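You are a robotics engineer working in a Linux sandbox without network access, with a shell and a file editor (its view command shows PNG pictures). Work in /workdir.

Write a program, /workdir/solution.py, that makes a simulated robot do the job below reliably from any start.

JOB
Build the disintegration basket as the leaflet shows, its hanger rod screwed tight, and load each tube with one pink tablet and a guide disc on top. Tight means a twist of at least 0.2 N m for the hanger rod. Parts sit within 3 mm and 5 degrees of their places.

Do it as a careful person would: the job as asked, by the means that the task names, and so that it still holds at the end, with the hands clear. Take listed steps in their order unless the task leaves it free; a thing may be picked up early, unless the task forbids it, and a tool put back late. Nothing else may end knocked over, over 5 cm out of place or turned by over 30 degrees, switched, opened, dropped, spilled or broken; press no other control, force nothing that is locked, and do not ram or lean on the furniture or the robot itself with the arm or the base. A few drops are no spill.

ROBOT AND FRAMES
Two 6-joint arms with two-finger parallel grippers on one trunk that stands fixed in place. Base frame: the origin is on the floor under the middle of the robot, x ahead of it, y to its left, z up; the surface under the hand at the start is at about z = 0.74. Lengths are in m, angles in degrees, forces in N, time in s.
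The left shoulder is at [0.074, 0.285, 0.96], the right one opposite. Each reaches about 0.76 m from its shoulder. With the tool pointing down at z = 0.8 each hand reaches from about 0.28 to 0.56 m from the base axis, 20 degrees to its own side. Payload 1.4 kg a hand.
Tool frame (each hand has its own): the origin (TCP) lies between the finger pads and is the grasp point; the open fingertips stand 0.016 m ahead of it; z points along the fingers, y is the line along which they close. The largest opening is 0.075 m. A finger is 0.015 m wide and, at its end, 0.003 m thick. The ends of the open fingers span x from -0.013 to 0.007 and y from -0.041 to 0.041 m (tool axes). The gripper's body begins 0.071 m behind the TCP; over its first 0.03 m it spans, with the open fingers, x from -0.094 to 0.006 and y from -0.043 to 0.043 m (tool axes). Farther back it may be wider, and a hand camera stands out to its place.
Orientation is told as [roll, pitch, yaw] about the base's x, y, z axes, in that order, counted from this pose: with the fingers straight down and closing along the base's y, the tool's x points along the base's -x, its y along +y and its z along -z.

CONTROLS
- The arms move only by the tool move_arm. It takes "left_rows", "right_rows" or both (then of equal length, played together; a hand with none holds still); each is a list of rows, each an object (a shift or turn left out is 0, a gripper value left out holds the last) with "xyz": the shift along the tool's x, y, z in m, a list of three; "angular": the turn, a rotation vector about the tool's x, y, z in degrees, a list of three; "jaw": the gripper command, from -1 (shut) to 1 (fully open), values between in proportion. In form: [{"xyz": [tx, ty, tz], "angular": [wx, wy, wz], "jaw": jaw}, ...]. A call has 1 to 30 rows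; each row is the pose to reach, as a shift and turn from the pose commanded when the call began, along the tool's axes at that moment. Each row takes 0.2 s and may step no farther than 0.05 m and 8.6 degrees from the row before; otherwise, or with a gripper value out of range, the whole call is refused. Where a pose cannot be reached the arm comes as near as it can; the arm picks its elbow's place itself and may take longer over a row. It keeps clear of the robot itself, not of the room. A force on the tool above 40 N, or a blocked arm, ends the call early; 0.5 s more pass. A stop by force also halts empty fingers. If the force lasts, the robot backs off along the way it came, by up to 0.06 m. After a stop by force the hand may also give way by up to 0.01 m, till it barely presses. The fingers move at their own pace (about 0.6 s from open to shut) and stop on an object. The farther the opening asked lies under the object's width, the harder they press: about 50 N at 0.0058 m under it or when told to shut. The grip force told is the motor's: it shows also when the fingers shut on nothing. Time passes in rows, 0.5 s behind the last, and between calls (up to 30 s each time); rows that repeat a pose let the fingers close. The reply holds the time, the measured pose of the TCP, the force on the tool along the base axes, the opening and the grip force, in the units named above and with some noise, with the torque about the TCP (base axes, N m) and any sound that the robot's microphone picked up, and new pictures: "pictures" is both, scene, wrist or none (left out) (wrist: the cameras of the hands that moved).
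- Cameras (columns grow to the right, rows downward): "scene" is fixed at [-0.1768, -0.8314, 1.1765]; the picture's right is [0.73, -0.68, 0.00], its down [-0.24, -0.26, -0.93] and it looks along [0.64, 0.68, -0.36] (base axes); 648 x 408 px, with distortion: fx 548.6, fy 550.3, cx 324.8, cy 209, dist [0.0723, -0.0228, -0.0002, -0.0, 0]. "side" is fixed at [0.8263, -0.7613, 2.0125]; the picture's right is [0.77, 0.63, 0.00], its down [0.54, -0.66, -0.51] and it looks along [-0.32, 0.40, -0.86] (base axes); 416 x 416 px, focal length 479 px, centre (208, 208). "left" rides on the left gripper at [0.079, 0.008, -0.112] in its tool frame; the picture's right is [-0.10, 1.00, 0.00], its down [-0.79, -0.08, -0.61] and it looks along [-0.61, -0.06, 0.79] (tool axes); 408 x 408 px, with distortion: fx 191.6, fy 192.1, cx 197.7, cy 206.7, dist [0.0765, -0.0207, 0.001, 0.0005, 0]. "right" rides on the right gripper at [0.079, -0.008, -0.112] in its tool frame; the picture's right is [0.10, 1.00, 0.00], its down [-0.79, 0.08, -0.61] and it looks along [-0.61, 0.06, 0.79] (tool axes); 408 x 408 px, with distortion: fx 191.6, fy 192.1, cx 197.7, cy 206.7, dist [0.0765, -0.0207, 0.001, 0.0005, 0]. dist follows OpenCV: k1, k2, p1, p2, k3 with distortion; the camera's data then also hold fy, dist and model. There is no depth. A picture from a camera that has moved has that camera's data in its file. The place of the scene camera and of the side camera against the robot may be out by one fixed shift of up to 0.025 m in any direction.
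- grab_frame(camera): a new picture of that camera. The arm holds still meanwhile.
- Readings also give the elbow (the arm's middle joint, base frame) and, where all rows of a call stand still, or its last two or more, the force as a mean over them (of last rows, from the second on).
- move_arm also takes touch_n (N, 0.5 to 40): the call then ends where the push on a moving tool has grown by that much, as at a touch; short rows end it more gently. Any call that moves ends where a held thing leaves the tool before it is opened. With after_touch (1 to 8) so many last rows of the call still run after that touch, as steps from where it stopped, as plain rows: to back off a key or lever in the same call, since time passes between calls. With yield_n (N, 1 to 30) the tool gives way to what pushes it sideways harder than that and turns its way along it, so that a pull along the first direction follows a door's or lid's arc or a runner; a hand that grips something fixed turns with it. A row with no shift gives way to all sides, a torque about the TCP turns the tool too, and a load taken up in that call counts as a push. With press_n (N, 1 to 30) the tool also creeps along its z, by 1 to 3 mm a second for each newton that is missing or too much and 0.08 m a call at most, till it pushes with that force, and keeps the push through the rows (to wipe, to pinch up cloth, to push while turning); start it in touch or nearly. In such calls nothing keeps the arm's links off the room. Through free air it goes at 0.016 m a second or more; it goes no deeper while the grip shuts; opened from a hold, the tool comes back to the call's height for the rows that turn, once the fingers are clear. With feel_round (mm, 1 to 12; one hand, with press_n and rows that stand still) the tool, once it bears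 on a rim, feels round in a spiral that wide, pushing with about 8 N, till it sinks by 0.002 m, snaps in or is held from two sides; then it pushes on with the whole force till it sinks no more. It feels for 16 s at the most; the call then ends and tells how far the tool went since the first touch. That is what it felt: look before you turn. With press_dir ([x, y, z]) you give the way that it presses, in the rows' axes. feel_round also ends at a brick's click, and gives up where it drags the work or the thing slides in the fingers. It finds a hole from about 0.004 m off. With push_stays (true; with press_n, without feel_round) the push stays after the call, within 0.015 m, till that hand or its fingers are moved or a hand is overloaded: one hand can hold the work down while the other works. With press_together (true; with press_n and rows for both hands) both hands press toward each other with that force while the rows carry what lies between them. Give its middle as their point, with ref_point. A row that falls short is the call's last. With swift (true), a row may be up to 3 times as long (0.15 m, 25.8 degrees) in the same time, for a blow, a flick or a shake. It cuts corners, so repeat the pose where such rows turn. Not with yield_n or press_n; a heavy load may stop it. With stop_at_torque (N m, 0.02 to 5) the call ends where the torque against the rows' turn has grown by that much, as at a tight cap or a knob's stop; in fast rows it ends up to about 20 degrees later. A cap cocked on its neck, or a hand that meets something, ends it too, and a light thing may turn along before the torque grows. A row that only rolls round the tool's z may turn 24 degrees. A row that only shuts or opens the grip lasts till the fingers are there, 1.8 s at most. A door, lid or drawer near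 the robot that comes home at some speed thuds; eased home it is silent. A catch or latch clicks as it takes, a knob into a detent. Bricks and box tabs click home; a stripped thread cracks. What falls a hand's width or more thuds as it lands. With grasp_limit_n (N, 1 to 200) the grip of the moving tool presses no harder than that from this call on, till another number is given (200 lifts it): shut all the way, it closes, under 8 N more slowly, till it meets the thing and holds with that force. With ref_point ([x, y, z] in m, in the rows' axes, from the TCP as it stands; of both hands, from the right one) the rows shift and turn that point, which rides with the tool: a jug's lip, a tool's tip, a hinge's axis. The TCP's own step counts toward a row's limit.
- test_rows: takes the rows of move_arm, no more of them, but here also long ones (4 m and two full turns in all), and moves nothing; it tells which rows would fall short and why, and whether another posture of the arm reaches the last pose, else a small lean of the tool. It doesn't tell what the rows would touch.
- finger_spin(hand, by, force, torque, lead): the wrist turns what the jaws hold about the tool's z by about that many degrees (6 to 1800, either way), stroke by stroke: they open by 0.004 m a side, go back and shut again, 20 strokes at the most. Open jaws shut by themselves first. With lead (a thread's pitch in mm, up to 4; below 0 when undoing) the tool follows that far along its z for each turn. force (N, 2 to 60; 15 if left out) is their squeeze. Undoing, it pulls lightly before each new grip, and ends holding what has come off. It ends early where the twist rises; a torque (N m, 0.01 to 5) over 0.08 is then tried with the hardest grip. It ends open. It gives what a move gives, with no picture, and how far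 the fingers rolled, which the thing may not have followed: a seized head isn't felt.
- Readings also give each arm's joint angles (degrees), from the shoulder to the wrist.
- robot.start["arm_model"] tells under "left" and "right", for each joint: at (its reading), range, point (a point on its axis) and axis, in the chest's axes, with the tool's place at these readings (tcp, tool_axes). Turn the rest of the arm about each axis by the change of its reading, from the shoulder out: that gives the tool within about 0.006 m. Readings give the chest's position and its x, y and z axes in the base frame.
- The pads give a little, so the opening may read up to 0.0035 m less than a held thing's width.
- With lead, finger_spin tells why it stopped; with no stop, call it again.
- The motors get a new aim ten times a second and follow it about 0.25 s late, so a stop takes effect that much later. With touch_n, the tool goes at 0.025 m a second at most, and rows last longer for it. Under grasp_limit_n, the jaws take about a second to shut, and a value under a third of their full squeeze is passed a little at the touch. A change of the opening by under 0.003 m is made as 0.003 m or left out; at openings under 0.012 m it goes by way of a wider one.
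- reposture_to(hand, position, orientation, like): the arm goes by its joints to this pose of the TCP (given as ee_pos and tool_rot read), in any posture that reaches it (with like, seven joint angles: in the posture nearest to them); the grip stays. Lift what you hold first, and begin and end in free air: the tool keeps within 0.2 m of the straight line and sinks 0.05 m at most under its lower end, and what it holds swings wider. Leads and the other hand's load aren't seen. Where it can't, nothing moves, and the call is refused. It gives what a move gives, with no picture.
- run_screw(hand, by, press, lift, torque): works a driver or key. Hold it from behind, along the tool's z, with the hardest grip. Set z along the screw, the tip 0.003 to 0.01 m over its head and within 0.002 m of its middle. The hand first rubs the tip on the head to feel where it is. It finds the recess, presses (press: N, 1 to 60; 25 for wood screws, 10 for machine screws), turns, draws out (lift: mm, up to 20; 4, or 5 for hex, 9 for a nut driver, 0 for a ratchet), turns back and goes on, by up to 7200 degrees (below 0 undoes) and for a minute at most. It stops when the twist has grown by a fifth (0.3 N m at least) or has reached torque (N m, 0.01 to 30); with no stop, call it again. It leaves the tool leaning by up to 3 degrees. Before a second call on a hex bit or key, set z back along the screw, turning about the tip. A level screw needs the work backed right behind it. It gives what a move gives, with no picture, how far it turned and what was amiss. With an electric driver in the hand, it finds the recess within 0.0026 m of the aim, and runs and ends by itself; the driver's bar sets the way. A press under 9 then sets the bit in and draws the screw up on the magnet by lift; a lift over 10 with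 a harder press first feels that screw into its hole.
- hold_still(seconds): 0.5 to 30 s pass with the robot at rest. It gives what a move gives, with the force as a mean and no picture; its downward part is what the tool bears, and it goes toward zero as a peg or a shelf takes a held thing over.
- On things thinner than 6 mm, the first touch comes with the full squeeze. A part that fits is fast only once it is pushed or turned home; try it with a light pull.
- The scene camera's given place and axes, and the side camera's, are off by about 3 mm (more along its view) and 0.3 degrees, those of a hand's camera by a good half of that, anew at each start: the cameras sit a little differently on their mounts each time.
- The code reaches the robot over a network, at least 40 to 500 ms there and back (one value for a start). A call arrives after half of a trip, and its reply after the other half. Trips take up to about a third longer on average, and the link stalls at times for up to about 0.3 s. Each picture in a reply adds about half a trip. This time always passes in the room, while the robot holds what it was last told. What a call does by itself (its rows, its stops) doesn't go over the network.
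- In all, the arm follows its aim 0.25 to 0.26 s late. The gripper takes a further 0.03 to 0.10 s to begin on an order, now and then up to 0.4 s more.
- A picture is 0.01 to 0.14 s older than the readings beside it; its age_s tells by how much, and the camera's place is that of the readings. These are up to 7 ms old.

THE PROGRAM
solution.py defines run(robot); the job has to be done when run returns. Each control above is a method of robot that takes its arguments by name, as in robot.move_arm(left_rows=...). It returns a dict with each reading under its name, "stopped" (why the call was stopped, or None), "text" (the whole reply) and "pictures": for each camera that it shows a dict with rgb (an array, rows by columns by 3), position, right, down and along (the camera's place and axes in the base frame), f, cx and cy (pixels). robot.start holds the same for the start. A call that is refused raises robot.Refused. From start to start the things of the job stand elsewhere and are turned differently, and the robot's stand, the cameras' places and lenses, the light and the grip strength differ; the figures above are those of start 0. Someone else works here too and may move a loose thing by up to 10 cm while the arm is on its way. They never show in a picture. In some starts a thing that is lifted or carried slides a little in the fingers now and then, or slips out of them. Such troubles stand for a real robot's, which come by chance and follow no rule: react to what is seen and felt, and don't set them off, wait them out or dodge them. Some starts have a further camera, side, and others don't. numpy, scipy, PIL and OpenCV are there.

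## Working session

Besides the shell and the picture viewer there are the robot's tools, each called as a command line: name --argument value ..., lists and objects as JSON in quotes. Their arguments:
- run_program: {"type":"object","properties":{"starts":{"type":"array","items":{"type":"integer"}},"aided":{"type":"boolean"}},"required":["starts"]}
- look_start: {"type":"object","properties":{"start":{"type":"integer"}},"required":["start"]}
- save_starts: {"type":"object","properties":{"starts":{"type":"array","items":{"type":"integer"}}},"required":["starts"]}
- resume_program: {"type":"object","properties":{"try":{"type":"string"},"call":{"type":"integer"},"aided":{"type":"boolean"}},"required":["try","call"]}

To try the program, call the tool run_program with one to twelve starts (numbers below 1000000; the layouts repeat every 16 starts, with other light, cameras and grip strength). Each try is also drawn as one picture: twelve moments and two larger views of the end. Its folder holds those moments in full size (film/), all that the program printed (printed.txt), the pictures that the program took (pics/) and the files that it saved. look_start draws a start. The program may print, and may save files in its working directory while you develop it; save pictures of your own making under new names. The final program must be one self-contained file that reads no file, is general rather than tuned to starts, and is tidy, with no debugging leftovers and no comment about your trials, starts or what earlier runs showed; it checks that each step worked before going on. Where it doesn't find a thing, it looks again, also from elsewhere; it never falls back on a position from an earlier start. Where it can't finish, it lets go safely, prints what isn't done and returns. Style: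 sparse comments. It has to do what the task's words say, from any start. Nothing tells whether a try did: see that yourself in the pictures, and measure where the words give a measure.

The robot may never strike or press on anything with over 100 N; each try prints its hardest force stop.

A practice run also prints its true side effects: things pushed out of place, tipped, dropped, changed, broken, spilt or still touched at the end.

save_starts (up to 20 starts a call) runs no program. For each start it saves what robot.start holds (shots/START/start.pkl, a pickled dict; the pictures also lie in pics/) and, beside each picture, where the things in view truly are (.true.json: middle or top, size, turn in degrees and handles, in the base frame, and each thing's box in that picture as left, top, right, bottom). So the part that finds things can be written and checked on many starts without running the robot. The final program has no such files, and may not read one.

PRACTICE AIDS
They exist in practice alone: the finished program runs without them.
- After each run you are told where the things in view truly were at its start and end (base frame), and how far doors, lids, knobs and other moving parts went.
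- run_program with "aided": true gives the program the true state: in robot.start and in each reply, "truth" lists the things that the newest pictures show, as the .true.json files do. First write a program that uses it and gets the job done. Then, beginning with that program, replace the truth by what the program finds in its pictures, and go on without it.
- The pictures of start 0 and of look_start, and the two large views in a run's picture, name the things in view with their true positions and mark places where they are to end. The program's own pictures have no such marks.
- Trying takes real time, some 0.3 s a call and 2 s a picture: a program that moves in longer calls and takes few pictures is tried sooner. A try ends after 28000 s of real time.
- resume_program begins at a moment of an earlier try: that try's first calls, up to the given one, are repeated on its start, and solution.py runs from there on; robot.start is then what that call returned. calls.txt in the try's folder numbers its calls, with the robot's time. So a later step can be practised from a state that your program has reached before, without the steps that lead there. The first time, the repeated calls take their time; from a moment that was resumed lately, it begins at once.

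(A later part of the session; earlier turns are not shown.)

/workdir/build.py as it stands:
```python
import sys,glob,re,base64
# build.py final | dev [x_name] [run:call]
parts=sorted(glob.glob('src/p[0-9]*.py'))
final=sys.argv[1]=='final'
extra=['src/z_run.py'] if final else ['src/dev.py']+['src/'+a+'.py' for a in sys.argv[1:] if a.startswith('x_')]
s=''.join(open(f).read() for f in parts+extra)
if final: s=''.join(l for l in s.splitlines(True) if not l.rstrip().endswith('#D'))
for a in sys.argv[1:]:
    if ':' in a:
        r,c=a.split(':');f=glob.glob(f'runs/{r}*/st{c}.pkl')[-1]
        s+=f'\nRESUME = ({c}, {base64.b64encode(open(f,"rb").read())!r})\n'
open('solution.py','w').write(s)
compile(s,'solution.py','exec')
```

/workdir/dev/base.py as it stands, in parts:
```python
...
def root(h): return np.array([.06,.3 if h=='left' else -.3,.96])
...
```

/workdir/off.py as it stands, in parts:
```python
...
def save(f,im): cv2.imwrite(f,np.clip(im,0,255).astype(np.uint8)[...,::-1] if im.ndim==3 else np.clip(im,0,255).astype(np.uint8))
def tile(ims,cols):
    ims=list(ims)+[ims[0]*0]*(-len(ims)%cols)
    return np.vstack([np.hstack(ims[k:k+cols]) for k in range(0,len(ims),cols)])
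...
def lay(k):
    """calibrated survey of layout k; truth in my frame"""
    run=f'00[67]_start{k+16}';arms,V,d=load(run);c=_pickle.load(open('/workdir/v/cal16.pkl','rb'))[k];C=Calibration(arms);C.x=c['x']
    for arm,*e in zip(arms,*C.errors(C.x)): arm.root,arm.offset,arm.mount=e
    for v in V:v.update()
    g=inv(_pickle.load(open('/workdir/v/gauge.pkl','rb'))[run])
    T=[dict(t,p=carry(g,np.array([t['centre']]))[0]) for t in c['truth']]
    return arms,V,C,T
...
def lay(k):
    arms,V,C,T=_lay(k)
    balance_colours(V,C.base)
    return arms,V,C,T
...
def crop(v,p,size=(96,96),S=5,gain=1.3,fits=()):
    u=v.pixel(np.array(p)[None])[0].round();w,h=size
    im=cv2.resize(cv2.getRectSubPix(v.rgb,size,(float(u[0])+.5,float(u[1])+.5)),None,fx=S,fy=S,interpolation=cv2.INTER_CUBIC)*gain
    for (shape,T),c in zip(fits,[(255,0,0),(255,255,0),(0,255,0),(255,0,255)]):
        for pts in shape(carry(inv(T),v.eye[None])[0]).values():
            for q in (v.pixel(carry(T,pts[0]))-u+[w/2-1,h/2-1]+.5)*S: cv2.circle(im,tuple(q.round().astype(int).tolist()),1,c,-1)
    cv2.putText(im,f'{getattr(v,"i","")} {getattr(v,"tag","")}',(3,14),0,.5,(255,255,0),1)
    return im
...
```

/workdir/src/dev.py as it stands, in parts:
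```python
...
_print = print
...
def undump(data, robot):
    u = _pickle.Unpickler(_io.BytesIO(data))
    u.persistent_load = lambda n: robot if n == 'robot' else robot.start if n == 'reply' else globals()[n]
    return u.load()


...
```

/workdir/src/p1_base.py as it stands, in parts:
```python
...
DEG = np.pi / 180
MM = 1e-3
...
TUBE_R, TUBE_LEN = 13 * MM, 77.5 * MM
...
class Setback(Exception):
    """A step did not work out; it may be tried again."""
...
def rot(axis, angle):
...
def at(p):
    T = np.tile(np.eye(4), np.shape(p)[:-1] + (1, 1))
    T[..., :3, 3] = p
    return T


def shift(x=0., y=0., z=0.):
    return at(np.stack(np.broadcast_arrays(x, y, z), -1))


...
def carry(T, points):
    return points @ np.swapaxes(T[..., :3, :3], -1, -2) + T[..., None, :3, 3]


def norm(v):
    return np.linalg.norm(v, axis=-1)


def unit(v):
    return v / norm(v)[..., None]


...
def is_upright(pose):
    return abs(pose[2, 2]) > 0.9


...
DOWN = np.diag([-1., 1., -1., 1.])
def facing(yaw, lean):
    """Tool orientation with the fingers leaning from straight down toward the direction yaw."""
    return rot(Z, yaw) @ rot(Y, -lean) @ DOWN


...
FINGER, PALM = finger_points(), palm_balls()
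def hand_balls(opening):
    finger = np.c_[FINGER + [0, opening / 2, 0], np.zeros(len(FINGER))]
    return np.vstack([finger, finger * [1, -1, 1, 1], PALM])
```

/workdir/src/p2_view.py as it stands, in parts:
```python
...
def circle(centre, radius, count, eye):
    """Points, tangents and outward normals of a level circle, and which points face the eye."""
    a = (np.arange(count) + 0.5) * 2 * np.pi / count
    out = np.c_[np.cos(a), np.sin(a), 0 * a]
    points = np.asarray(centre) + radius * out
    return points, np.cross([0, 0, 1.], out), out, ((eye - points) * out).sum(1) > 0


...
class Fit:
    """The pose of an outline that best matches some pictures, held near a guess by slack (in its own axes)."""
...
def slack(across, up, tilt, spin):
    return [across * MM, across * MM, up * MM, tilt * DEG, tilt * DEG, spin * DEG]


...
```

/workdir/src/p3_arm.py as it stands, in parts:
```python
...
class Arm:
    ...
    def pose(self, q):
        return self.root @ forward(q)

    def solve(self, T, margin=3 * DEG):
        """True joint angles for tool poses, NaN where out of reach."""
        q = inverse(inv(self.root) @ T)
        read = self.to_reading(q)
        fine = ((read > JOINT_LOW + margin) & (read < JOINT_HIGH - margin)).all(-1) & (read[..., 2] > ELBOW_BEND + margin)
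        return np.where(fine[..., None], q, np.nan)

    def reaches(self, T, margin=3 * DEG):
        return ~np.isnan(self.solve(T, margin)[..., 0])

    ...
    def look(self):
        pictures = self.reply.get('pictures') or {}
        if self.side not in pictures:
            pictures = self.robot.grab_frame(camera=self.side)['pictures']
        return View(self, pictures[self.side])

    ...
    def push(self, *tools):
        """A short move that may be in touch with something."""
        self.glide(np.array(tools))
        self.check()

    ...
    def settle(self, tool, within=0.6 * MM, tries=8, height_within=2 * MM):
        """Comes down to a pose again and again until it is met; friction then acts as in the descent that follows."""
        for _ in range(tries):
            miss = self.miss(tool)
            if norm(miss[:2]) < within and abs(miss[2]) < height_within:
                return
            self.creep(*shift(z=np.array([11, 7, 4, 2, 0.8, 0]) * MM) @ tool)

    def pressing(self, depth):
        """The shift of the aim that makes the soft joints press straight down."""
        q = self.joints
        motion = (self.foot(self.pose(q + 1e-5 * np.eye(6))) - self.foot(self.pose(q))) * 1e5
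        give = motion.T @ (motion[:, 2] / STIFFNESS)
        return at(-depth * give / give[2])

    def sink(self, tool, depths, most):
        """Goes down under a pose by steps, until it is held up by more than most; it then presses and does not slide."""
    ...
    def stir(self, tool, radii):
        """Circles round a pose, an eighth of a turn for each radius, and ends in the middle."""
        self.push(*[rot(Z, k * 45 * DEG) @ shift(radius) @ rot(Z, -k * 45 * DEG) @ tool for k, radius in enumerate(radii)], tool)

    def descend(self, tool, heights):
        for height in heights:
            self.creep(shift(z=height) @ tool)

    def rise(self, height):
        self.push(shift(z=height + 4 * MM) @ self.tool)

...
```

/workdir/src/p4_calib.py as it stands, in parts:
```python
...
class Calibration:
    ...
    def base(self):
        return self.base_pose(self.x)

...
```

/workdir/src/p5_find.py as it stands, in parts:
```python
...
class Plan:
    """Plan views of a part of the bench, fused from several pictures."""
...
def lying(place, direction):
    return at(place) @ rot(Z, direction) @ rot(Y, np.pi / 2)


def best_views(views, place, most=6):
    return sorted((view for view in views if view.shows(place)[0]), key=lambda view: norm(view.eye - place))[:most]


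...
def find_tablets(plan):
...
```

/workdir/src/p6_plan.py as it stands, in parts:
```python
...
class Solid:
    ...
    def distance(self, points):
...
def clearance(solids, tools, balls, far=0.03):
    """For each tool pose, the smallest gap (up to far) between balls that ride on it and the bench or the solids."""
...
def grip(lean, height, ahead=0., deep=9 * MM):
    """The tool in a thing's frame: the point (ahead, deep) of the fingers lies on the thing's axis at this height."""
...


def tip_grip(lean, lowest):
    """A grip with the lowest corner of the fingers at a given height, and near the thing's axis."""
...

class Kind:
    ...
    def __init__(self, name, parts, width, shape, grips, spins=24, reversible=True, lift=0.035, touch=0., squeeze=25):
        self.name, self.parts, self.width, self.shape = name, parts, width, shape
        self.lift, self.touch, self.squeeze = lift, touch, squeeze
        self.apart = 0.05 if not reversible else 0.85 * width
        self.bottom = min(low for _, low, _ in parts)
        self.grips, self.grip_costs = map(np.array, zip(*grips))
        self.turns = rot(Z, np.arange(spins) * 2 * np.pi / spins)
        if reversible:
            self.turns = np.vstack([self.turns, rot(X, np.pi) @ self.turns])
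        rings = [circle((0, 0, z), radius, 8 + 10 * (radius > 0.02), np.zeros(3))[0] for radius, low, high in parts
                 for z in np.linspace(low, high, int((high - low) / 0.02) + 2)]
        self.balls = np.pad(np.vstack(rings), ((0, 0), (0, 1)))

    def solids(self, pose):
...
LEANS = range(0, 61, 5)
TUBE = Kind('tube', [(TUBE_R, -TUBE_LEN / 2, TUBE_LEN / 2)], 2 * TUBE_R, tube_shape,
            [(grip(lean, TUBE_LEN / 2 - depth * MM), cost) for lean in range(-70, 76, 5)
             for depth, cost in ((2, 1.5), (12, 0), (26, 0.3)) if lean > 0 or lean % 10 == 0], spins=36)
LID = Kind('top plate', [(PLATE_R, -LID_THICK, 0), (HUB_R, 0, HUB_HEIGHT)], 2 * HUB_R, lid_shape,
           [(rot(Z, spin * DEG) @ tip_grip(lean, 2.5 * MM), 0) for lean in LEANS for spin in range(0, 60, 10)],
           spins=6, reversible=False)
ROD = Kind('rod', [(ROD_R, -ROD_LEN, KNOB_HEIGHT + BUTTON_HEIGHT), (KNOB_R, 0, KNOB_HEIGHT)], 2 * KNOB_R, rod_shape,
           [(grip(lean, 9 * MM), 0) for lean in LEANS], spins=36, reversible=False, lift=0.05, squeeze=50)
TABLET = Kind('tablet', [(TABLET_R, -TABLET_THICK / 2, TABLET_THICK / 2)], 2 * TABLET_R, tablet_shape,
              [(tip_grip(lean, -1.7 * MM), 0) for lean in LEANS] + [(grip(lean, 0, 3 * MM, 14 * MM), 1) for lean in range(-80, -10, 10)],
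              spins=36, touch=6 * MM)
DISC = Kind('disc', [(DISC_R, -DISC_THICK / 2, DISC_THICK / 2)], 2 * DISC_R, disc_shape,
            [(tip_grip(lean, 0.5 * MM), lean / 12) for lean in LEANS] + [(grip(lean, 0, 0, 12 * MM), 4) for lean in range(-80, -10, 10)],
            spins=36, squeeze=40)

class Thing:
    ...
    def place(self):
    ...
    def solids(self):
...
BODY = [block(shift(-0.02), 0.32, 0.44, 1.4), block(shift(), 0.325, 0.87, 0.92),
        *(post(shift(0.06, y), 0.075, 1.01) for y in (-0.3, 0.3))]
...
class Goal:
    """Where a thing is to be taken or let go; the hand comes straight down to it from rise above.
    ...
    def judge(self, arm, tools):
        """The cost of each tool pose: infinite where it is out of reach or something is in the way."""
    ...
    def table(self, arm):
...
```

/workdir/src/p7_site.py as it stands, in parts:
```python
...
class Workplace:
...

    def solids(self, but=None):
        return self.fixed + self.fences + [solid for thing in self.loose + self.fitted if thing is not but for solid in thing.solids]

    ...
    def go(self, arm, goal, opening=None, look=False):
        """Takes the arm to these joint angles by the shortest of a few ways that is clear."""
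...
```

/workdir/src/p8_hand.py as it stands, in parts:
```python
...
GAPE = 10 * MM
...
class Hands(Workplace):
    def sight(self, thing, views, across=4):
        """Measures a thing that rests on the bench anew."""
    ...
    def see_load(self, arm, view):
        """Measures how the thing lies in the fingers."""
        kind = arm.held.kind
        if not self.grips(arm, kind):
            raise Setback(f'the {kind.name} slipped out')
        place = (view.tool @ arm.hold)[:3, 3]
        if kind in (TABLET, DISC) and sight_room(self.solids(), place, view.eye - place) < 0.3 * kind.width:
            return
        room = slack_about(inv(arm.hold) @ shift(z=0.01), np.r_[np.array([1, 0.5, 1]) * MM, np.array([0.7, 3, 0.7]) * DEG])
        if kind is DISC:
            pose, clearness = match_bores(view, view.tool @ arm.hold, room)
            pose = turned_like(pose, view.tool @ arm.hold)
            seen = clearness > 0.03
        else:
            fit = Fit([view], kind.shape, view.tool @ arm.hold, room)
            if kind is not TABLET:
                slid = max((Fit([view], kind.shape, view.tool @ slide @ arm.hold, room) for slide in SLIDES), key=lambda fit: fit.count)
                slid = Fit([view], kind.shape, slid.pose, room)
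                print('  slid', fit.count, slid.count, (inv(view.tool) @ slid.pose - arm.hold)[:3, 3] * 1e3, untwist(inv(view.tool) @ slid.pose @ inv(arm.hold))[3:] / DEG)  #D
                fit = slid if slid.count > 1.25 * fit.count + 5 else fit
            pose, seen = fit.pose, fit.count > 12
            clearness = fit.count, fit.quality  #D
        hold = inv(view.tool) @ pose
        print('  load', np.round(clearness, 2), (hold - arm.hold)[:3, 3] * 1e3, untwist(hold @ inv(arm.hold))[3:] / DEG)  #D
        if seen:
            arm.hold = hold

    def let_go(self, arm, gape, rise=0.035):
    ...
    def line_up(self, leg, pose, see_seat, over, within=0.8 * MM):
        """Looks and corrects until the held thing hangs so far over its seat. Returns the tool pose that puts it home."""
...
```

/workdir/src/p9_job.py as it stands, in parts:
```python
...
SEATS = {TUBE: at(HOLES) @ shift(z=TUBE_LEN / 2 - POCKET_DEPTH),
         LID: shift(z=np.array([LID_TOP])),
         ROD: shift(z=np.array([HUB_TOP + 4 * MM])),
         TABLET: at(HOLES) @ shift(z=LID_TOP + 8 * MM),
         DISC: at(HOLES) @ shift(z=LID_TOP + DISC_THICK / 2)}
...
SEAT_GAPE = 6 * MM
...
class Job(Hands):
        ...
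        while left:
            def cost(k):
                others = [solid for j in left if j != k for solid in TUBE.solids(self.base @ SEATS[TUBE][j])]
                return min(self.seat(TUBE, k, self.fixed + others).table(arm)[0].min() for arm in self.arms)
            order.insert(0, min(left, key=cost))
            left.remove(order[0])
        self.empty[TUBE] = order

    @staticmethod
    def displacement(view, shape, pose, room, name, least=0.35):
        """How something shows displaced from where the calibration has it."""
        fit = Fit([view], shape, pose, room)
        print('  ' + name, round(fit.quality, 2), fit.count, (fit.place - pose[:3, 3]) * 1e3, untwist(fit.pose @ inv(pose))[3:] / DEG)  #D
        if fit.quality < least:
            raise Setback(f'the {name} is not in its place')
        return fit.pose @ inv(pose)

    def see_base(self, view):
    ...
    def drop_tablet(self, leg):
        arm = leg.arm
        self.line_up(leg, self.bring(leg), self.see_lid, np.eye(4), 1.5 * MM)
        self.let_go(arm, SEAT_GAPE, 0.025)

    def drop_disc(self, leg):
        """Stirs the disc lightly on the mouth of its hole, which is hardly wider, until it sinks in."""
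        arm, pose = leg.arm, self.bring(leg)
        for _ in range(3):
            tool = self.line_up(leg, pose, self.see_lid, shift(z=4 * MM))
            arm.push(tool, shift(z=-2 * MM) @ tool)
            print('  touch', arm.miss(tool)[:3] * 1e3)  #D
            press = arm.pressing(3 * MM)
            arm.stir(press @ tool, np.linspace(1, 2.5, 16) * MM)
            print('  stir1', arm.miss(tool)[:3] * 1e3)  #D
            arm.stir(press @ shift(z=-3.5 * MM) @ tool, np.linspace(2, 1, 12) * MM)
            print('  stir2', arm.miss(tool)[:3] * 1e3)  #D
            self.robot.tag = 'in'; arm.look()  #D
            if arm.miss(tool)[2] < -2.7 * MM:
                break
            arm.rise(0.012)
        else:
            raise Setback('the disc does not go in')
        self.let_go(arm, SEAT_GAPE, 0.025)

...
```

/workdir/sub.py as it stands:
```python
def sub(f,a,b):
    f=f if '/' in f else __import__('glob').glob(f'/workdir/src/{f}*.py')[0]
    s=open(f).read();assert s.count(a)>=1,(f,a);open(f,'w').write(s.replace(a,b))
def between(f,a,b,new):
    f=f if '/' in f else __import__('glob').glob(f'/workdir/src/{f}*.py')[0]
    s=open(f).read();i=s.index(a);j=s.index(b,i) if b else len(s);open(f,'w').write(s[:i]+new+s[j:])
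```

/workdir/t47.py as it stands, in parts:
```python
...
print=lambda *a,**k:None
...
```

View /workdir/v/a.png

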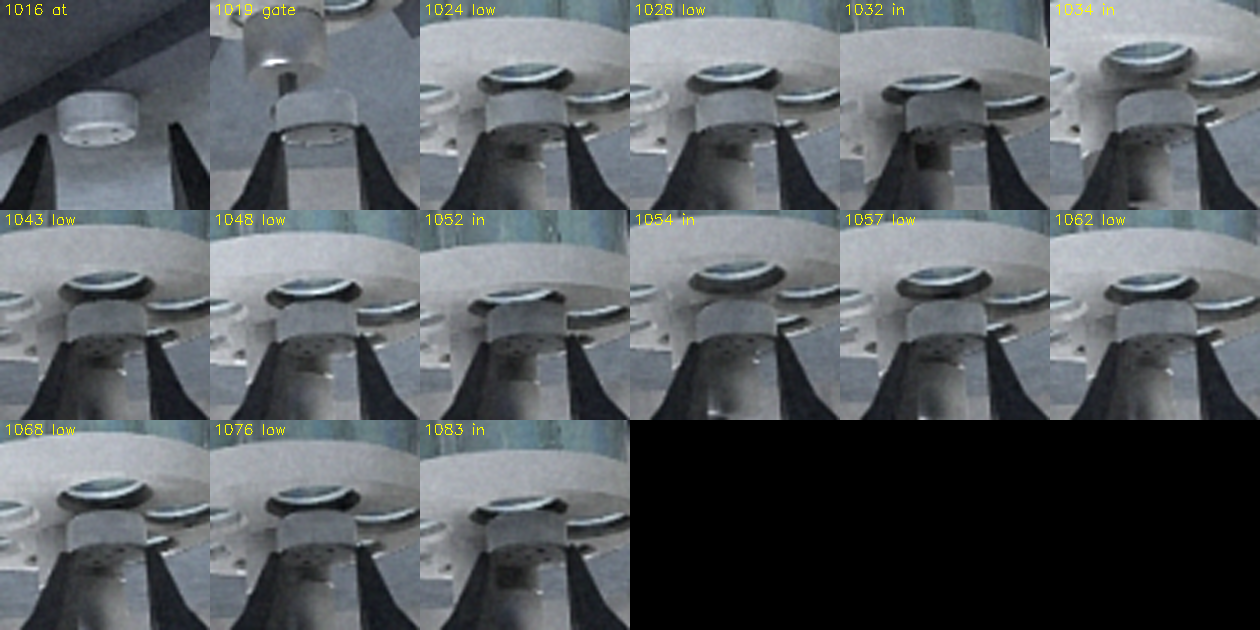

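```bash
cd /workdir && cat > e.py <<'EOF'
from sub import *
sub('p8',"seen = clearness > 0.03","seen = clearness > 0.06")
between('p9',"        for _ in range(3):\n            tool = self.line_up(leg, pose, self.see_lid, shift(z=4 * MM))","        self.let_go(arm, SEAT_GAPE, 0.025)\n\n    def over_hole",'''        for deep_enough in (2.7 * MM, 2 * MM, 1.5 * MM):
            tool = self.line_up(leg, pose, self.see_lid, shift(z=4 * MM))
            arm.push(tool, shift(z=-2 * MM) @ tool)
            print('  touch', arm.miss(tool)[:3] * 1e3)  #D
            press = arm.pressing(3 * MM)
            for _ in range(3):
                arm.stir(press @ tool, np.linspace(1, 2.5, 16) * MM)
                miss = arm.miss(tool)[:3]
                print('  stir1', miss * 1e3)  #D
                if miss[2] < -0.7 * MM:
                    break
                press = at(miss * [-1, -1, 0]) @ press
            arm.stir(press @ shift(z=-3.5 * MM) @ tool, np.linspace(2, 1, 12) * MM)
            print('  stir2', arm.miss(tool)[:3] * 1e3)  #D
            self.robot.tag = 'in'; arm.look()  #D
            if arm.miss(tool)[2] < -deep_enough:
                break
            arm.rise(0.012)
        else:
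            raise Setback('the disc does not go in')
''')
EOF
python3 e.py && python3 build.py dev && python3 t47.py 4 5 13 15
```

```text
layout 4 base [0.5  0.24 0.77] [np.float64(0.44), np.float64(0.71)]
layout 5 base [ 0.55 -0.06  0.77] [np.float64(0.6), np.float64(0.55)]
  tube [706.7   20.16 753.24] lying 0.59 [inf inf] [0.697, 0.728] basket [ 2.53  1.4  -0.24] 90
  tube [737.58 154.46 753.21] lying 0.51 [inf inf] [0.685, 0.821] basket [ 2.15  0.99 -0.21] 90
  tablet [474.32 -59.85 743.01] up 0.56 [inf inf] [0.542, 0.485] pink t [0.61 0.28 2.99] 90
  tablet [ 708.76 -255.51  743.18] up 0.4 [inf inf] [0.847, 0.658] basket [-44.14 111.23  35.82] 0
layout 13 base [0.56 0.09 0.77] [np.float64(0.54), np.float64(0.63)]
  tube [743.03 468.64 754.33] lying 0.27 [inf inf] [0.706, 1.027] basket [-27.46 -12.35  24.67] 0
  tablet [681.55  37.89 743.18] up 0.72 [10.8  inf] [0.677, 0.706] pink t [ 1.9   2.57 -0.18] 0
  tablet [710.39 -99.75 743.22] up 0.6 [ inf 13.1] [0.766, 0.678] pink t [ 2.35  2.05 -0.22] 0
layout 15 base [ 0.6  -0.05  0.77] [np.float64(0.65), np.float64(0.6)]
  tube [822.05 269.53 778.93] up 0.49 [inf inf] [0.766, 0.95] basket [2.65 2.67 0.07] 0
```

View /workdir/v/a.png

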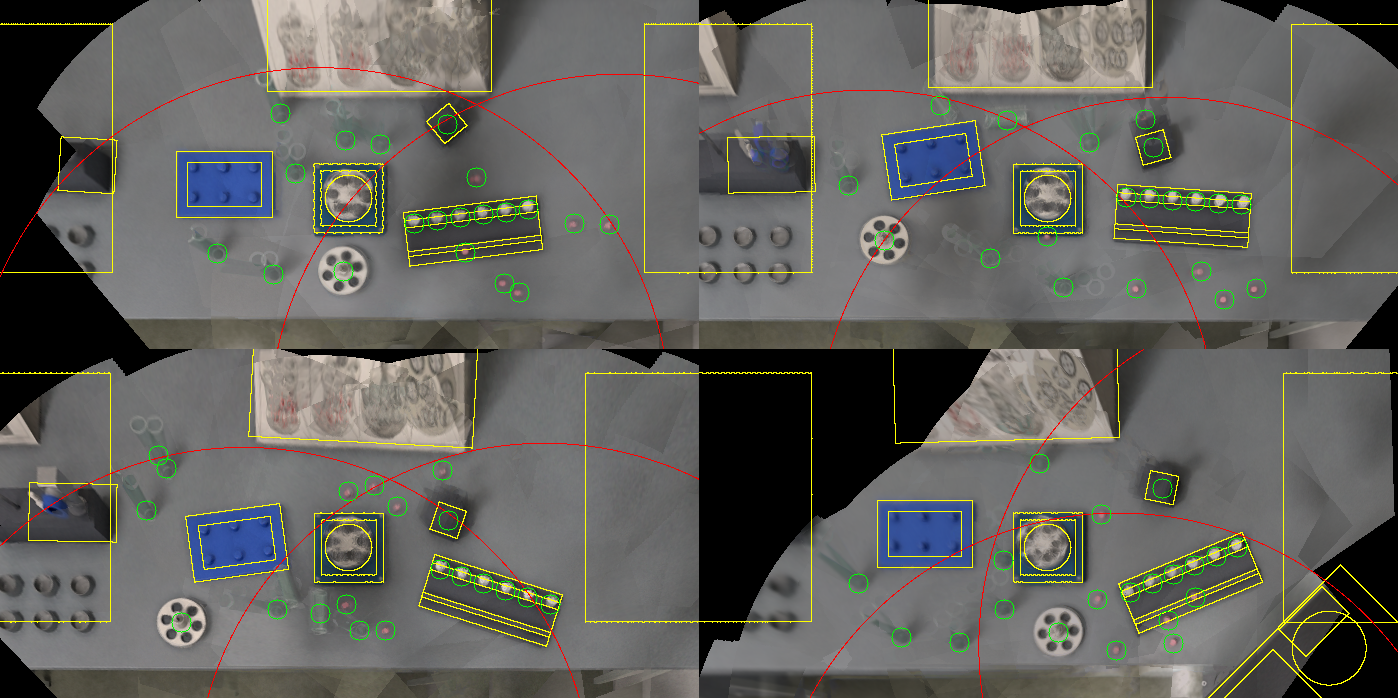

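```bash
cd /workdir && cat > t55.py <<'EOF'
import sys
exec(open('off.py').read())
def site(k):
    return undump(open(f'v/site{k}.pkl','rb').read(),None)
rng=np.random.default_rng(0)
def brute(job,t,mis,gape,n=400000):
    kind=t.kind
    R=rot(Z,rng.uniform(-np.pi,np.pi,n))@rot(Y,-rng.uniform(0,80*DEG,n))@DOWN@rot(Z,rng.uniform(-np.pi,np.pi,n))
    ax=t.pose[:3,2]
    R=R[abs(R[:,:3,1]@ax)<np.sin(mis*DEG)];n=len(R)
    if kind is TUBE:
        s=rng.uniform(-.037,.037,n);deep=rng.uniform(.008,.0135,n);ahead=rng.uniform(-.004,.004,n)
        tools=at(t.place+s[:,None]*ax)@R@shift(-ahead,0,-deep)
    else:
        ahead=rng.uniform(-.004,.005,n);deep=0*ahead+.014
        tools=at(t.place)@R@shift(-ahead,0,-deep);s=ahead
        f=hand_balls(kind.width+gape)[:2*len(FINGER)];f=f[f[:,2]>.009]
        tools=shift(z=t.place[2]+kind.bottom+1.3*MM-carry(tools,f[:,:3])[...,2].min(1))@tools
    out=[]
    for a in job.arms:
        ok=np.flatnonzero(a.reaches(tools))[:20000]
        c=Goal(kind,t.pose,job.solids(t),kind.lift,gape).judge(a,tools[ok]) if len(ok) else np.array([np.inf])
        k=c.argmin()
        if c[k]<np.inf:
            k2=ok[k];q=a.solve(tools[k2])
            out.append(f'{a.side} c{c[k]:.0f} lean{np.arccos(-tools[k2,2,2])/DEG:.0f} s{s[k2]*1e3:.0f} deep{deep[k2]*1e3:.0f} ytilt{np.arcsin(tools[k2,2,1])/DEG:.0f} q{(q/DEG).round()}')
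    return out
for k in map(int,sys.argv[1:]):
    job=site(k)
    for t in job.loose:
        g=Goal(t.kind,t.pose,job.solids(t),t.kind.lift,GAPE,2,0)
        if min(g.table(a)[0].min() for a in job.arms)<9 or t.merit<.3: continue
        print(k,t.kind.name,t.place*1e3,t.pose[:3,2])
        for mis in (2,12,25):
            for gape in (.006,.012): print('   ',mis,gape,brute(job,t,mis,gape))
EOF
time python3 t55.py 5 13 15
```

```text
5 tube [706.7   20.16 753.24] [-0.1   0.99  0.03]
    2 0.006 []
    2 0.012 []
    12 0.006 ['left c5 lean34 s37 deep13 ytilt-33 q[ -20.   80.   35.   33.   -8. -110.]']
    12 0.012 []
    25 0.006 ['left c4 lean33 s32 deep13 ytilt-30 q[ -18.   81.   34.   32.    1. -113.]']
    25 0.012 ['left c7 lean51 s35 deep12 ytilt19 q[-16.  80.  35.  20.  29.  51.]']
5 tube [737.58 154.46 753.21] [ 0.82  0.58 -0.03]
    2 0.006 ['left c7 lean54 s-20 deep12 ytilt-21 q[-18.  74.  51.   8. -30. -52.]']
    2 0.012 ['left c8 lean53 s-5 deep10 ytilt-16 q[-18.  82.  34.  19. -31. -47.]']
    12 0.006 ['left c4 lean44 s-16 deep12 ytilt-25 q[-12.  78.  39.  20.  -4. -42.]']
    12 0.012 ['left c6 lean52 s-24 deep12 ytilt-17 q[-17.  72.  54.   6. -22. -41.]']
    25 0.006 ['left c5 lean47 s3 deep13 ytilt-23 q[-12.  80.  36.  19. -11. -43.]']
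    25 0.012 ['left c4 lean46 s-24 deep12 ytilt-15 q[-14.  75.  44.  16.  -9. -30.]']
5 tablet [474.32 -59.85 743.01] [-0.  0.  1.]
    2 0.006 ['left c4 lean36 s-3 deep14 ytilt-1 q[-47.  55.  78.  21. -25. -43.]', 'right c4 lean36 s-3 deep14 ytilt-1 q[ 34.  43. 103.   3.  19.  28.]']
    2 0.012 ['left c4 lean36 s-3 deep14 ytilt-0 q[-47.  56.  78.  21. -26. -44.]', 'right c4 lean36 s-3 deep14 ytilt-0 q[ 34.  43. 105.   1.  18.  27.]']
    12 0.006 ['left c4 lean34 s-1 deep14 ytilt11 q[-48.  59.  70.  28. -25. -25.]', 'right c3 lean34 s-3 deep14 ytilt-11 q[ 36.  44. 100.   6.  18.   9.]']
    12 0.012 ['left c4 lean29 s-4 deep14 ytilt10 q[-47.  66.  55.  44. -24. -35.]', 'right c3 lean29 s-4 deep14 ytilt-9 q[35. 48. 90. 20. 20. 23.]']
    25 0.006 ['left c3 lean27 s-4 deep14 ytilt-23 q[-39.  52.  85.  17.  -5. -68.]', 'right c3 lean27 s-4 deep14 ytilt-21 q[37. 54. 79. 31. 22.  1.]']
    25 0.012 ['left c3 lean25 s-4 deep14 ytilt-22 q[-38.  53.  82.  20.  -2. -67.]', 'right c2 lean26 s-3 deep14 ytilt-20 q[37. 55. 77. 33. 21.  3.]']
5 tablet [ 708.76 -255.51  743.18] [-0. -0.  1.]
    2 0.006 []
    2 0.012 []
    12 0.006 []
    12 0.012 []
    25 0.006 []
    25 0.012 []
13 tablet [681.55  37.89 743.18] [ 0. -0.  1.]
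    2 0.006 ['left c7 lean44 s-2 deep14 ytilt0 q[-21.  83.  29.  25.   7.   7.]', 'right c6 lean53 s-1 deep14 ytilt-1 q[29. 84. 31. 12.  0. -0.]']
    2 0.012 ['left c7 lean45 s-4 deep14 ytilt1 q[-25.  81.  34.  21.  -9.  -8.]', 'right c6 lean53 s-3 deep14 ytilt0 q[28. 83. 34. 10. -3. -1.]']
    12 0.006 ['left c5 lean47 s1 deep14 ytilt12 q[-21.  79.  38.  18.  16.  31.]', 'right c6 lean53 s-4 deep14 ytilt-10 q[ 30.  82.  37.   9.   2. -10.]']
    12 0.012 ['left c5 lean44 s-4 deep14 ytilt10 q[-22.  80.  34.  23.   8.  23.]', 'right c6 lean53 s-0 deep14 ytilt-11 q[ 30.  84.  32.  12.   0. -13.]']
    25 0.006 ['left c4 lean45 s3 deep14 ytilt24 q[-24.  77.  43.  16.   8.  43.]', 'right c5 lean53 s-3 deep14 ytilt-17 q[ 31.  82.  37.   8.   2. -18.]']
    25 0.012 ['left c4 lean44 s1 deep14 ytilt25 q[-24.  78.  38.  20.   4.  41.]', 'right c5 lean54 s1 deep14 ytilt25 q[26. 82. 38.  7. -5. 29.]']
13 tablet [710.39 -99.75 743.22] [ 0. -0.  1.]
    2 0.006 ['right c7 lean53 s-1 deep14 ytilt1 q[ 11.  84.  31.  20. -31. -24.]']
    2 0.012 ['right c7 lean53 s-4 deep14 ytilt2 q[ 11.  82.  34.  18. -30. -23.]']
    12 0.006 ['right c7 lean54 s-2 deep14 ytilt11 q[ 10.  85.  29.  20. -32. -12.]']
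    12 0.012 ['right c8 lean54 s4 deep14 ytilt5 q[ 11.  83.  33.  16. -29. -17.]']
    25 0.006 ['right c6 lean46 s-1 deep14 ytilt24 q[ 13.  80.  36.  18. -10.  25.]']
    25 0.012 ['right c6 lean39 s3 deep14 ytilt25 q[  8.  85.  32.  30. -22. 111.]']
15 tube [822.05 269.53 778.93] [-0. -0.  1.]
    2 0.006 []
    2 0.012 []
    12 0.006 ['left c17 lean74 s25 deep13 ytilt-11 q[ -3.  93.  19.  -5.  -5. -13.]']
    12 0.012 ['left c20 lean78 s36 deep13 ytilt0 q[ -6.  93.  17.  -7. -17.  -4.]']
    25 0.006 ['left c11 lean76 s31 deep11 ytilt-13 q[ -3.  90.  23.  -9.  -5. -15.]']
    25 0.012 ['left c8 lean75 s36 deep12 ytilt22 q[-0. 90. 24. -8. 15. 27.]']
real	1m8.099s
user	0m55.113s
sys	0m11.761s
```

```bash
cd /workdir && cat > t56.py <<'EOF'
import sys
exec(open('off.py').read())
ims=[]
for k,p in((5,(.4743,-.0598,.746)),(5,(.7088,-.2555,.743)),(4,None)):
    arms,V,C,T=lay(k)
    if p is None: p=[t['p'] for t in T if 'tablet' in t['name'] and t.get('tilt',0)>5];print([(t['p'],t['tilt']) for t in T if 'tablet' in t['name']]);p=p[0]
    p=np.array(p)
    vs=best_views(V,p,5)
    ims+=[crop(v,p,(50,50),5) for v in vs]+[np.zeros((250,250,3))]*(5-len(vs))
    del V
save('v/a.png',tile(ims,5))
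EOF
python3 t56.py
```

```text
[(array([ 0.34, -0.07,  0.74]), 0), (array([ 0.32, -0.1 ,  0.74]), 0), (array([ 0.55, -0.01,  0.74]), 0), (array([ 0.46, -0.2 ,  0.74]), 0), (array([0.4 , 0.01, 0.75]), 56), (array([ 0.45, -0.27,  0.74]), 0)]
```

View /workdir/v/a.png

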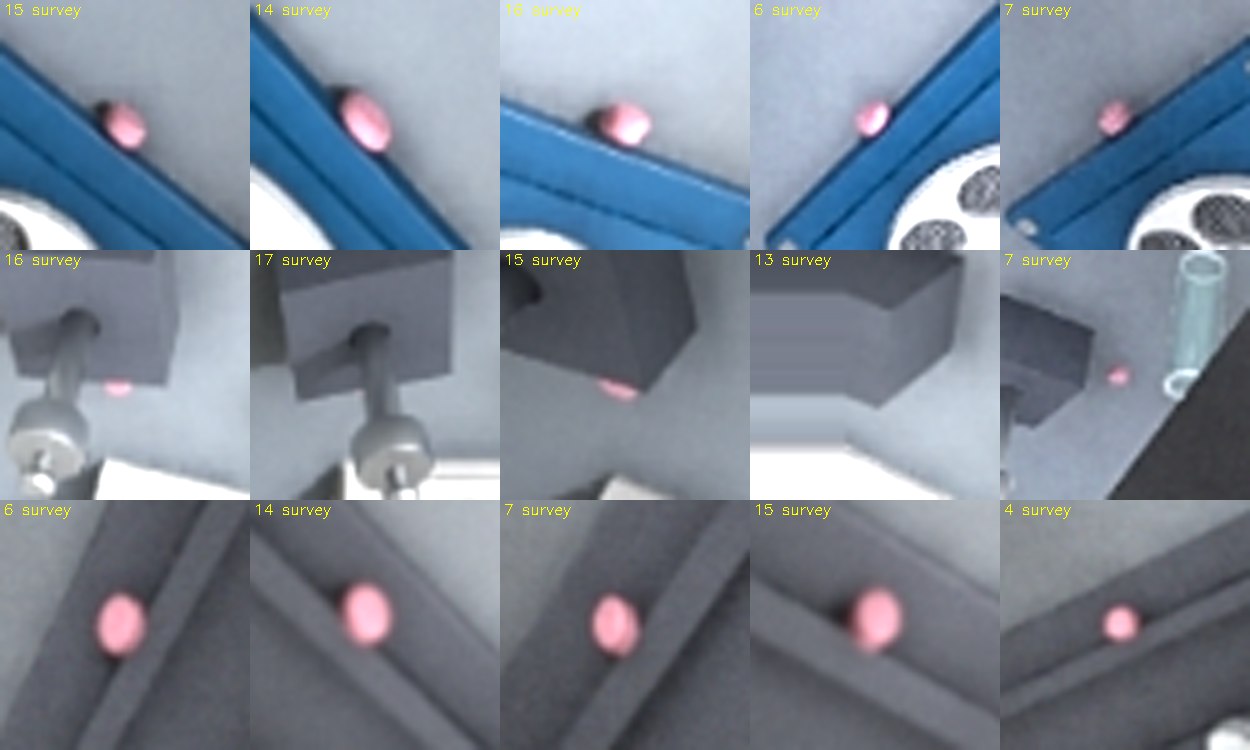

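```bash
cd /workdir && cat > t57.py <<'EOF'
import sys
exec(open('off.py').read())
from multiprocessing import Pool
def one(k):
    cv2.setNumThreads(1)
    arms,V,C,T=lay(k);plan=Plan(V,C.base,-.27,.36,.64);s=''
    for f in find_tablets(plan):
        if f.quality<.25: continue
        vs=best_views(V,f.place)
        g=max((Fit(vs,tablet_shape,lying(f.place,a),slack(4,4,20,.01),(3,2,1.5)) for a in np.arange(4)*np.pi/4),key=lambda f:f.count)
        near=min([t for t in T if 'tablet' in t['name']],key=lambda t:norm(t['p']-f.place))
        tilt=np.arccos(abs(g.pose[2,2]))/DEG
        s+=f' {f.quality:.2f}/{g.quality:.2f}@{tilt:.0f}'+(f'[{near["tilt"]} {(g.place-near["p"])*1e3}]' if near['tilt']>5 and norm(near['p']-f.place)<.02 else '')+('?' if norm(near['p']-f.place)>.008 else '')
    return f'{k}'+s
if __name__=='__main__':
    with Pool(2) as p:
        for s in p.imap(one,range(16)): _print(s,flush=True)
EOF
time python3 t57.py
```

```text
0 0.74/0.79@64 0.85/0.86@52 0.85/0.86@53 0.83/0.84@72 0.94/0.96@70? 0.56/0.58@88 0.37/0.40@72? 0.26/0.32@86?
1 0.82/0.84@72? 0.60/0.68@80 0.71/0.83@54 0.81/0.87@56 0.65/0.65@69 0.51/0.54@90 0.38/0.42@82?
2 0.84/0.84@58 0.71/0.72@67 0.65/0.69@65 0.69/0.76@61 0.74/0.80@56 0.75/0.77@87 0.41/0.42@86? 0.31/0.38@89?
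3 0.82/0.85@61 0.72/0.80@72 0.65/0.70@61 0.63/0.73@69 0.69/0.78@70 0.66/0.69@62 0.36/0.40@89?
4 0.68/0.71@78[56 [-0.18 -0.78  0.08]] 0.76/0.77@62 0.68/0.83@49 0.81/0.81@63 0.79/0.86@65 0.68/0.74@88 0.32/0.43@88? 0.39/0.44@79?
5 0.85/0.86@69 0.81/0.87@73 0.74/0.76@69 0.73/0.72@68 0.56/0.64@89[90 [-0.81 -0.25  1.56]] 0.40/0.45@72? 0.25/0.32@88? 0.47/0.50@55? 0.80/0.83@75? 0.35/0.46@78?
6 0.77/0.83@62 0.87/0.95@80 0.89/0.91@63 0.74/0.83@62 0.67/0.73@70 0.89/0.90@70 0.36/0.51@85? 0.60/0.67@88? 0.44/0.48@83? 0.28/0.35@64?
7 0.73/0.72@85 0.62/0.61@64 0.58/0.55@84? 0.74/0.80@52 0.69/0.73@89 0.47/0.49@81 0.35/0.54@72? 0.27/0.46@80? 0.38/0.43@89? 0.32/0.46@75? 0.26/0.39@77? 0.36/0.44@79? 0.29/0.30@76?
8 0.89/0.94@61 0.76/0.83@55 0.71/0.67@71 0.64/0.71@60 0.63/0.69@74 0.73/0.81@57 0.42/0.46@78? 0.42/0.46@88?
9 0.84/0.94@55 0.88/0.84@71? 0.89/0.87@52 0.73/0.81@54 0.73/0.77@65 0.37/0.42@78 0.44/0.47@70? 0.36/0.40@54?
10 0.76/0.75@78[180 [ 0.12 -0.59  0.67]] 0.83/0.86@53 0.73/0.79@73 0.74/0.75@60? 0.66/0.73@80[180 [ 0.57 -1.44  0.07]] 0.71/0.80@65 0.31/0.35@69? 0.34/0.45@82?
11 0.72/0.64@85 0.71/0.79@66[180 [0.04 0.45 0.8 ]] 0.78/0.83@68 0.80/0.81@55 0.76/0.80@66? 0.70/0.82@66 0.42/0.49@79? 0.34/0.45@90?
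12 0.74/0.72@75 0.90/0.90@61 0.93/0.95@61 0.68/0.78@73? 0.50/0.54@85 0.80/0.81@79 0.39/0.43@78? 0.35/0.48@75?
13 0.57/0.56@63 0.74/0.76@52 0.70/0.74@80 0.72/0.74@82? 0.60/0.64@62 0.72/0.74@86 0.57/0.58@84? 0.41/0.32@79? 0.49/0.50@89? 0.26/0.33@88? 0.55/0.65@89? 0.35/0.36@88? 0.33/0.37@86? 0.36/0.38@85?
14 0.79/0.88@69 0.66/0.78@69 0.69/0.79@68? 0.70/0.71@59 0.80/0.77@57 0.75/0.76@64 0.31/0.36@83?
15 0.70/0.76@72? 0.58/0.68@76 0.55/0.64@79[180 [ 0.25 -1.05  0.32]] 0.49/0.51@87 0.52/0.70@78 0.74/0.78@86 0.39/0.40@78? 0.27/0.38@72?
real	0m13.942s
user	0m25.306s
sys	0m1.279s
```

```bash
cd /workdir && cat > e.py <<'EOF'
from sub import *
sub('p6',"""        self.bottom = min(low for _, low, _ in parts)
""","""        self.bottom, self.top = min(low for _, low, _ in parts), max(high for _, _, high in parts)
""")
sub('p6',"""            [(grip(lean, TUBE_LEN / 2 - depth * MM), cost) for lean in range(-70, 76, 5)
             for depth, cost in ((2, 1.5), (12, 0), (26, 0.3)) if lean > 0 or lean % 10 == 0], spins=36)""",
"""            [(grip(lean, TUBE_LEN / 2 - depth * MM), cost) for lean in range(-70, 76, 5)
             for depth, cost in ((2, 1.5), (12, 0), (26, 0.3)) if lean > 0 or lean % 10 == 0]
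            + [(grip(lean, TUBE_LEN / 2 - depth * MM, 0, 12.5 * MM), 5) for lean in (40, 50, 60, 70, 74, 78) for depth in (2, 16)], spins=36)""")
sub('p6',"""[(tip_grip(lean, -1.7 * MM), 0) for lean in LEANS] + [(grip(lean, 0, 3 * MM, 14 * MM), 1) for lean in range(-80, -10, 10)],
              spins=36""","""[(tip_grip(lean, -1.7 * MM), 0) for lean in LEANS], spins=36""")
sub('p6',"""[(tip_grip(lean, 0.5 * MM), lean / 12) for lean in LEANS] + [(grip(lean, 0, 0, 12 * MM), 4) for lean in range(-80, -10, 10)],
            spins=36""","""[(tip_grip(lean, 0.5 * MM), lean / 12) for lean in LEANS], spins=36""")
sub('p8',"""    @staticmethod
    def feel_top(""",'''    def awkwardness(self, kind, pose, solids):
        """The cost of the best grip on a thing."""
        goal = Goal(kind, pose, solids, kind.lift, GAPE)
        return min((goal.table(arm)[0] + kind.grip_costs).min() for arm in self.arms)

    def plan_drag(self, thing, solids):
        """The arm, the pose of its shut fingers and the move that best bring a thing to where it can be gripped.
        A flat thing is drawn by its top, a lying tube is raked from behind."""
        kind, random = thing.kind, np.random.default_rng(len(self.failures))
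        if is_upright(thing.pose):
            ways = [(way, [0, 0, kind.top]) for way in circle((0, 0, 0), 1, 16, 0)[0] if kind not in (TUBE, ROD)]
        else:
            along = unit(thing.pose[:3, 2] * [1, 1, 0])
            ways = [(way, [0, 0, 4 * MM] - behind * way) for line, behind in ((along, 0.052), (np.cross(along, [0, 0, 1]), 0.026))
                    for way in (line, -line)]
        yaw, lean, roll = random.uniform([-np.pi, 0, -np.pi], [np.pi, 60 * DEG, np.pi], (12000, 3)).T
        turns = facing(yaw, lean) @ rot(Z, roll)
        tips = carry(turns, hand_balls(0)[hand_balls(0)[:, 2] > 15 * MM, :3])
        turns = at(-tips[np.arange(len(tips)), tips[..., 2].argmin(1)]) @ turns
        options = []
        for (way, touch), arm in itertools.product(ways, self.arms):
            tools = at(thing.place + touch) @ turns
            tools = tools[arm.reaches(tools)][:500]
            costs = np.zeros(len(tools))
            for length in np.arange(0, 0.091, 0.015):
                move = at(length * way + [0, 0, 1.5 * MM])
                pose = move @ thing.pose
                if length and (clearance(solids + BODY, pose[None], kind.balls)[0] < MM or not self.on_bench(pose[:3, 3])):
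                    break
                costs = np.maximum(costs, Goal(kind, pose, solids, 0.03, -kind.width).judge(arm, move @ tools))
                if not np.isfinite(costs).any():
                    break
                if length > 0.02:
                    options.append((costs.min() + 40 * length, arm, tools[costs.argmin()], length * way))
        best = (np.inf,)
        for cost, arm, tool, move in sorted(options, key=lambda option: option[0]):
            if cost + 3 < best[0]:
                farther = norm((thing.place + move - arm.root[:3, 3])[:2]) - norm((thing.place - arm.root[:3, 3])[:2])
                cost += min(self.awkwardness(kind, at(move) @ thing.pose, solids), 40 + 200 * farther)
                best = min(best, (cost, arm, tool, move), key=lambda option: option[0])
        print('DRAG', kind.name, thing.place * 1e3, len(options), best[0], best[1:] and (best[1].side, best[3] * 1e3, best[1].solve(best[2]) / DEG, round(np.arccos(-best[2][2, 2]) / DEG)))  #D
        if not options:
            raise Setback(f'the {kind.name} cannot be reached')
        return best[1:]

    def drag(self, thing, solids):
        arm, tool, move = self.plan_drag(thing, solids)
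        before = thing.place
        self.robot.tag = 'drag'  #D
        self.sight(thing, [self.go(arm, arm.solve(shift(z=0.03) @ tool), 0, look=True)])
        tool = at((thing.place - before) * [1, 1, 0]) @ tool
        arm.descend(tool, (0.02, 0.014, 0.01))
        arm.settle(shift(z=0.009) @ tool, MM, 3)
        arm.sink(shift(z=0.009) @ tool, np.arange(2, 14 if is_upright(thing.pose) else 10, 2) * MM, 3 * MM)
        print('  down', arm.miss(tool)[:3] * 1e3); arm.look()  #D
        press = arm.pressing(3 * MM) if is_upright(thing.pose) else np.eye(4)
        arm.push(*[at(part * move) @ press @ tool for part in np.linspace(0, 1, int(norm(move) / 0.004))])
        print('  dragged', arm.miss(at(move) @ tool)[:3] * 1e3); arm.look()  #D
        thing.pose = at(move) @ thing.pose
        arm.rise(0.03)

    @staticmethod
    def feel_top(''')
sub('p7',"""    def solids(self, but=None):""",'''    def on_bench(self, place):
        """Whether a place is well behind the front edge of the bench."""
        return (place - self.base[:3, 3]) @ self.base[:3, 0] > -0.2

    def solids(self, but=None):''')
EOF
python3 e.py; cat > t58.py <<'EOF'
import sys,time
exec(open('off.py').read())
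exec(open('t55.py').read().split('rng=')[0].split('\n',2)[2])
for k in map(int,sys.argv[1:]):
    job=site(k)
    basket=[s for kind in (TUBE,LID,ROD) for p in SEATS[kind] for s in kind.solids(job.base@p)]
    for t in job.loose:
        now=job.awkwardness(t.kind,t.pose,job.solids(t));later=job.awkwardness(t.kind,t.pose,job.fixed+job.fences+(basket if t.kind in(TABLET,DISC) else basket[:6]))
        d=min(s.distance(t.place) for s in job.fixed if s.pose[2,3]+s.half[2]>t.place[2])
        if max(now,later)<8 and d>.009 or t.merit<.3: continue
        print(k,t.kind.name,t.place*1e3,round(now,1),round(later,1),round(d*1e3,1))
        if now>20 or d<.008:
            t0=time.time()
            try: job.plan_drag(t,job.solids(t))
            except Setback as e: print(e)
            print(round(time.time()-t0,1),'s')
EOF
python3 t58.py 4 5 13 15
```

```text
5 tube [706.7   20.16 753.24] inf inf 62.9
DRAG tube [706.7   20.16 753.24] 21 10.467490336781601 ('left', array([-74.6,  -7.7,   0. ]), array([-17.86,  80.34,  46.18,  -1.73,   2.59, -83.81]), 55)
2.7 s
5 tube [737.58 154.46 753.21] inf inf 35.3
DRAG tube [737.58 154.46 753.21] 0 inf ()
the tube cannot be reached
0.3 s
5 tablet [474.32 -59.85 743.01] inf inf 5.9
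DRAG tablet [474.32 -59.85 743.01] 0 inf ()
the tablet cannot be reached
1.8 s
5 tablet [ 708.76 -255.51  743.18] inf inf 29.3
DRAG tablet [ 708.76 -255.51  743.18] 0 inf ()
the tablet cannot be reached
1.4 s
13 tablet [681.55  37.89 743.18] 10.2 inf 55.7
13 tablet [670.09  88.81 743.25] 3.8 inf 44.0
13 tablet [710.39 -99.75 743.22] 11.1 4.9 41.2
15 tube [822.05 269.53 778.93] 16.0 13.5 285.5
```

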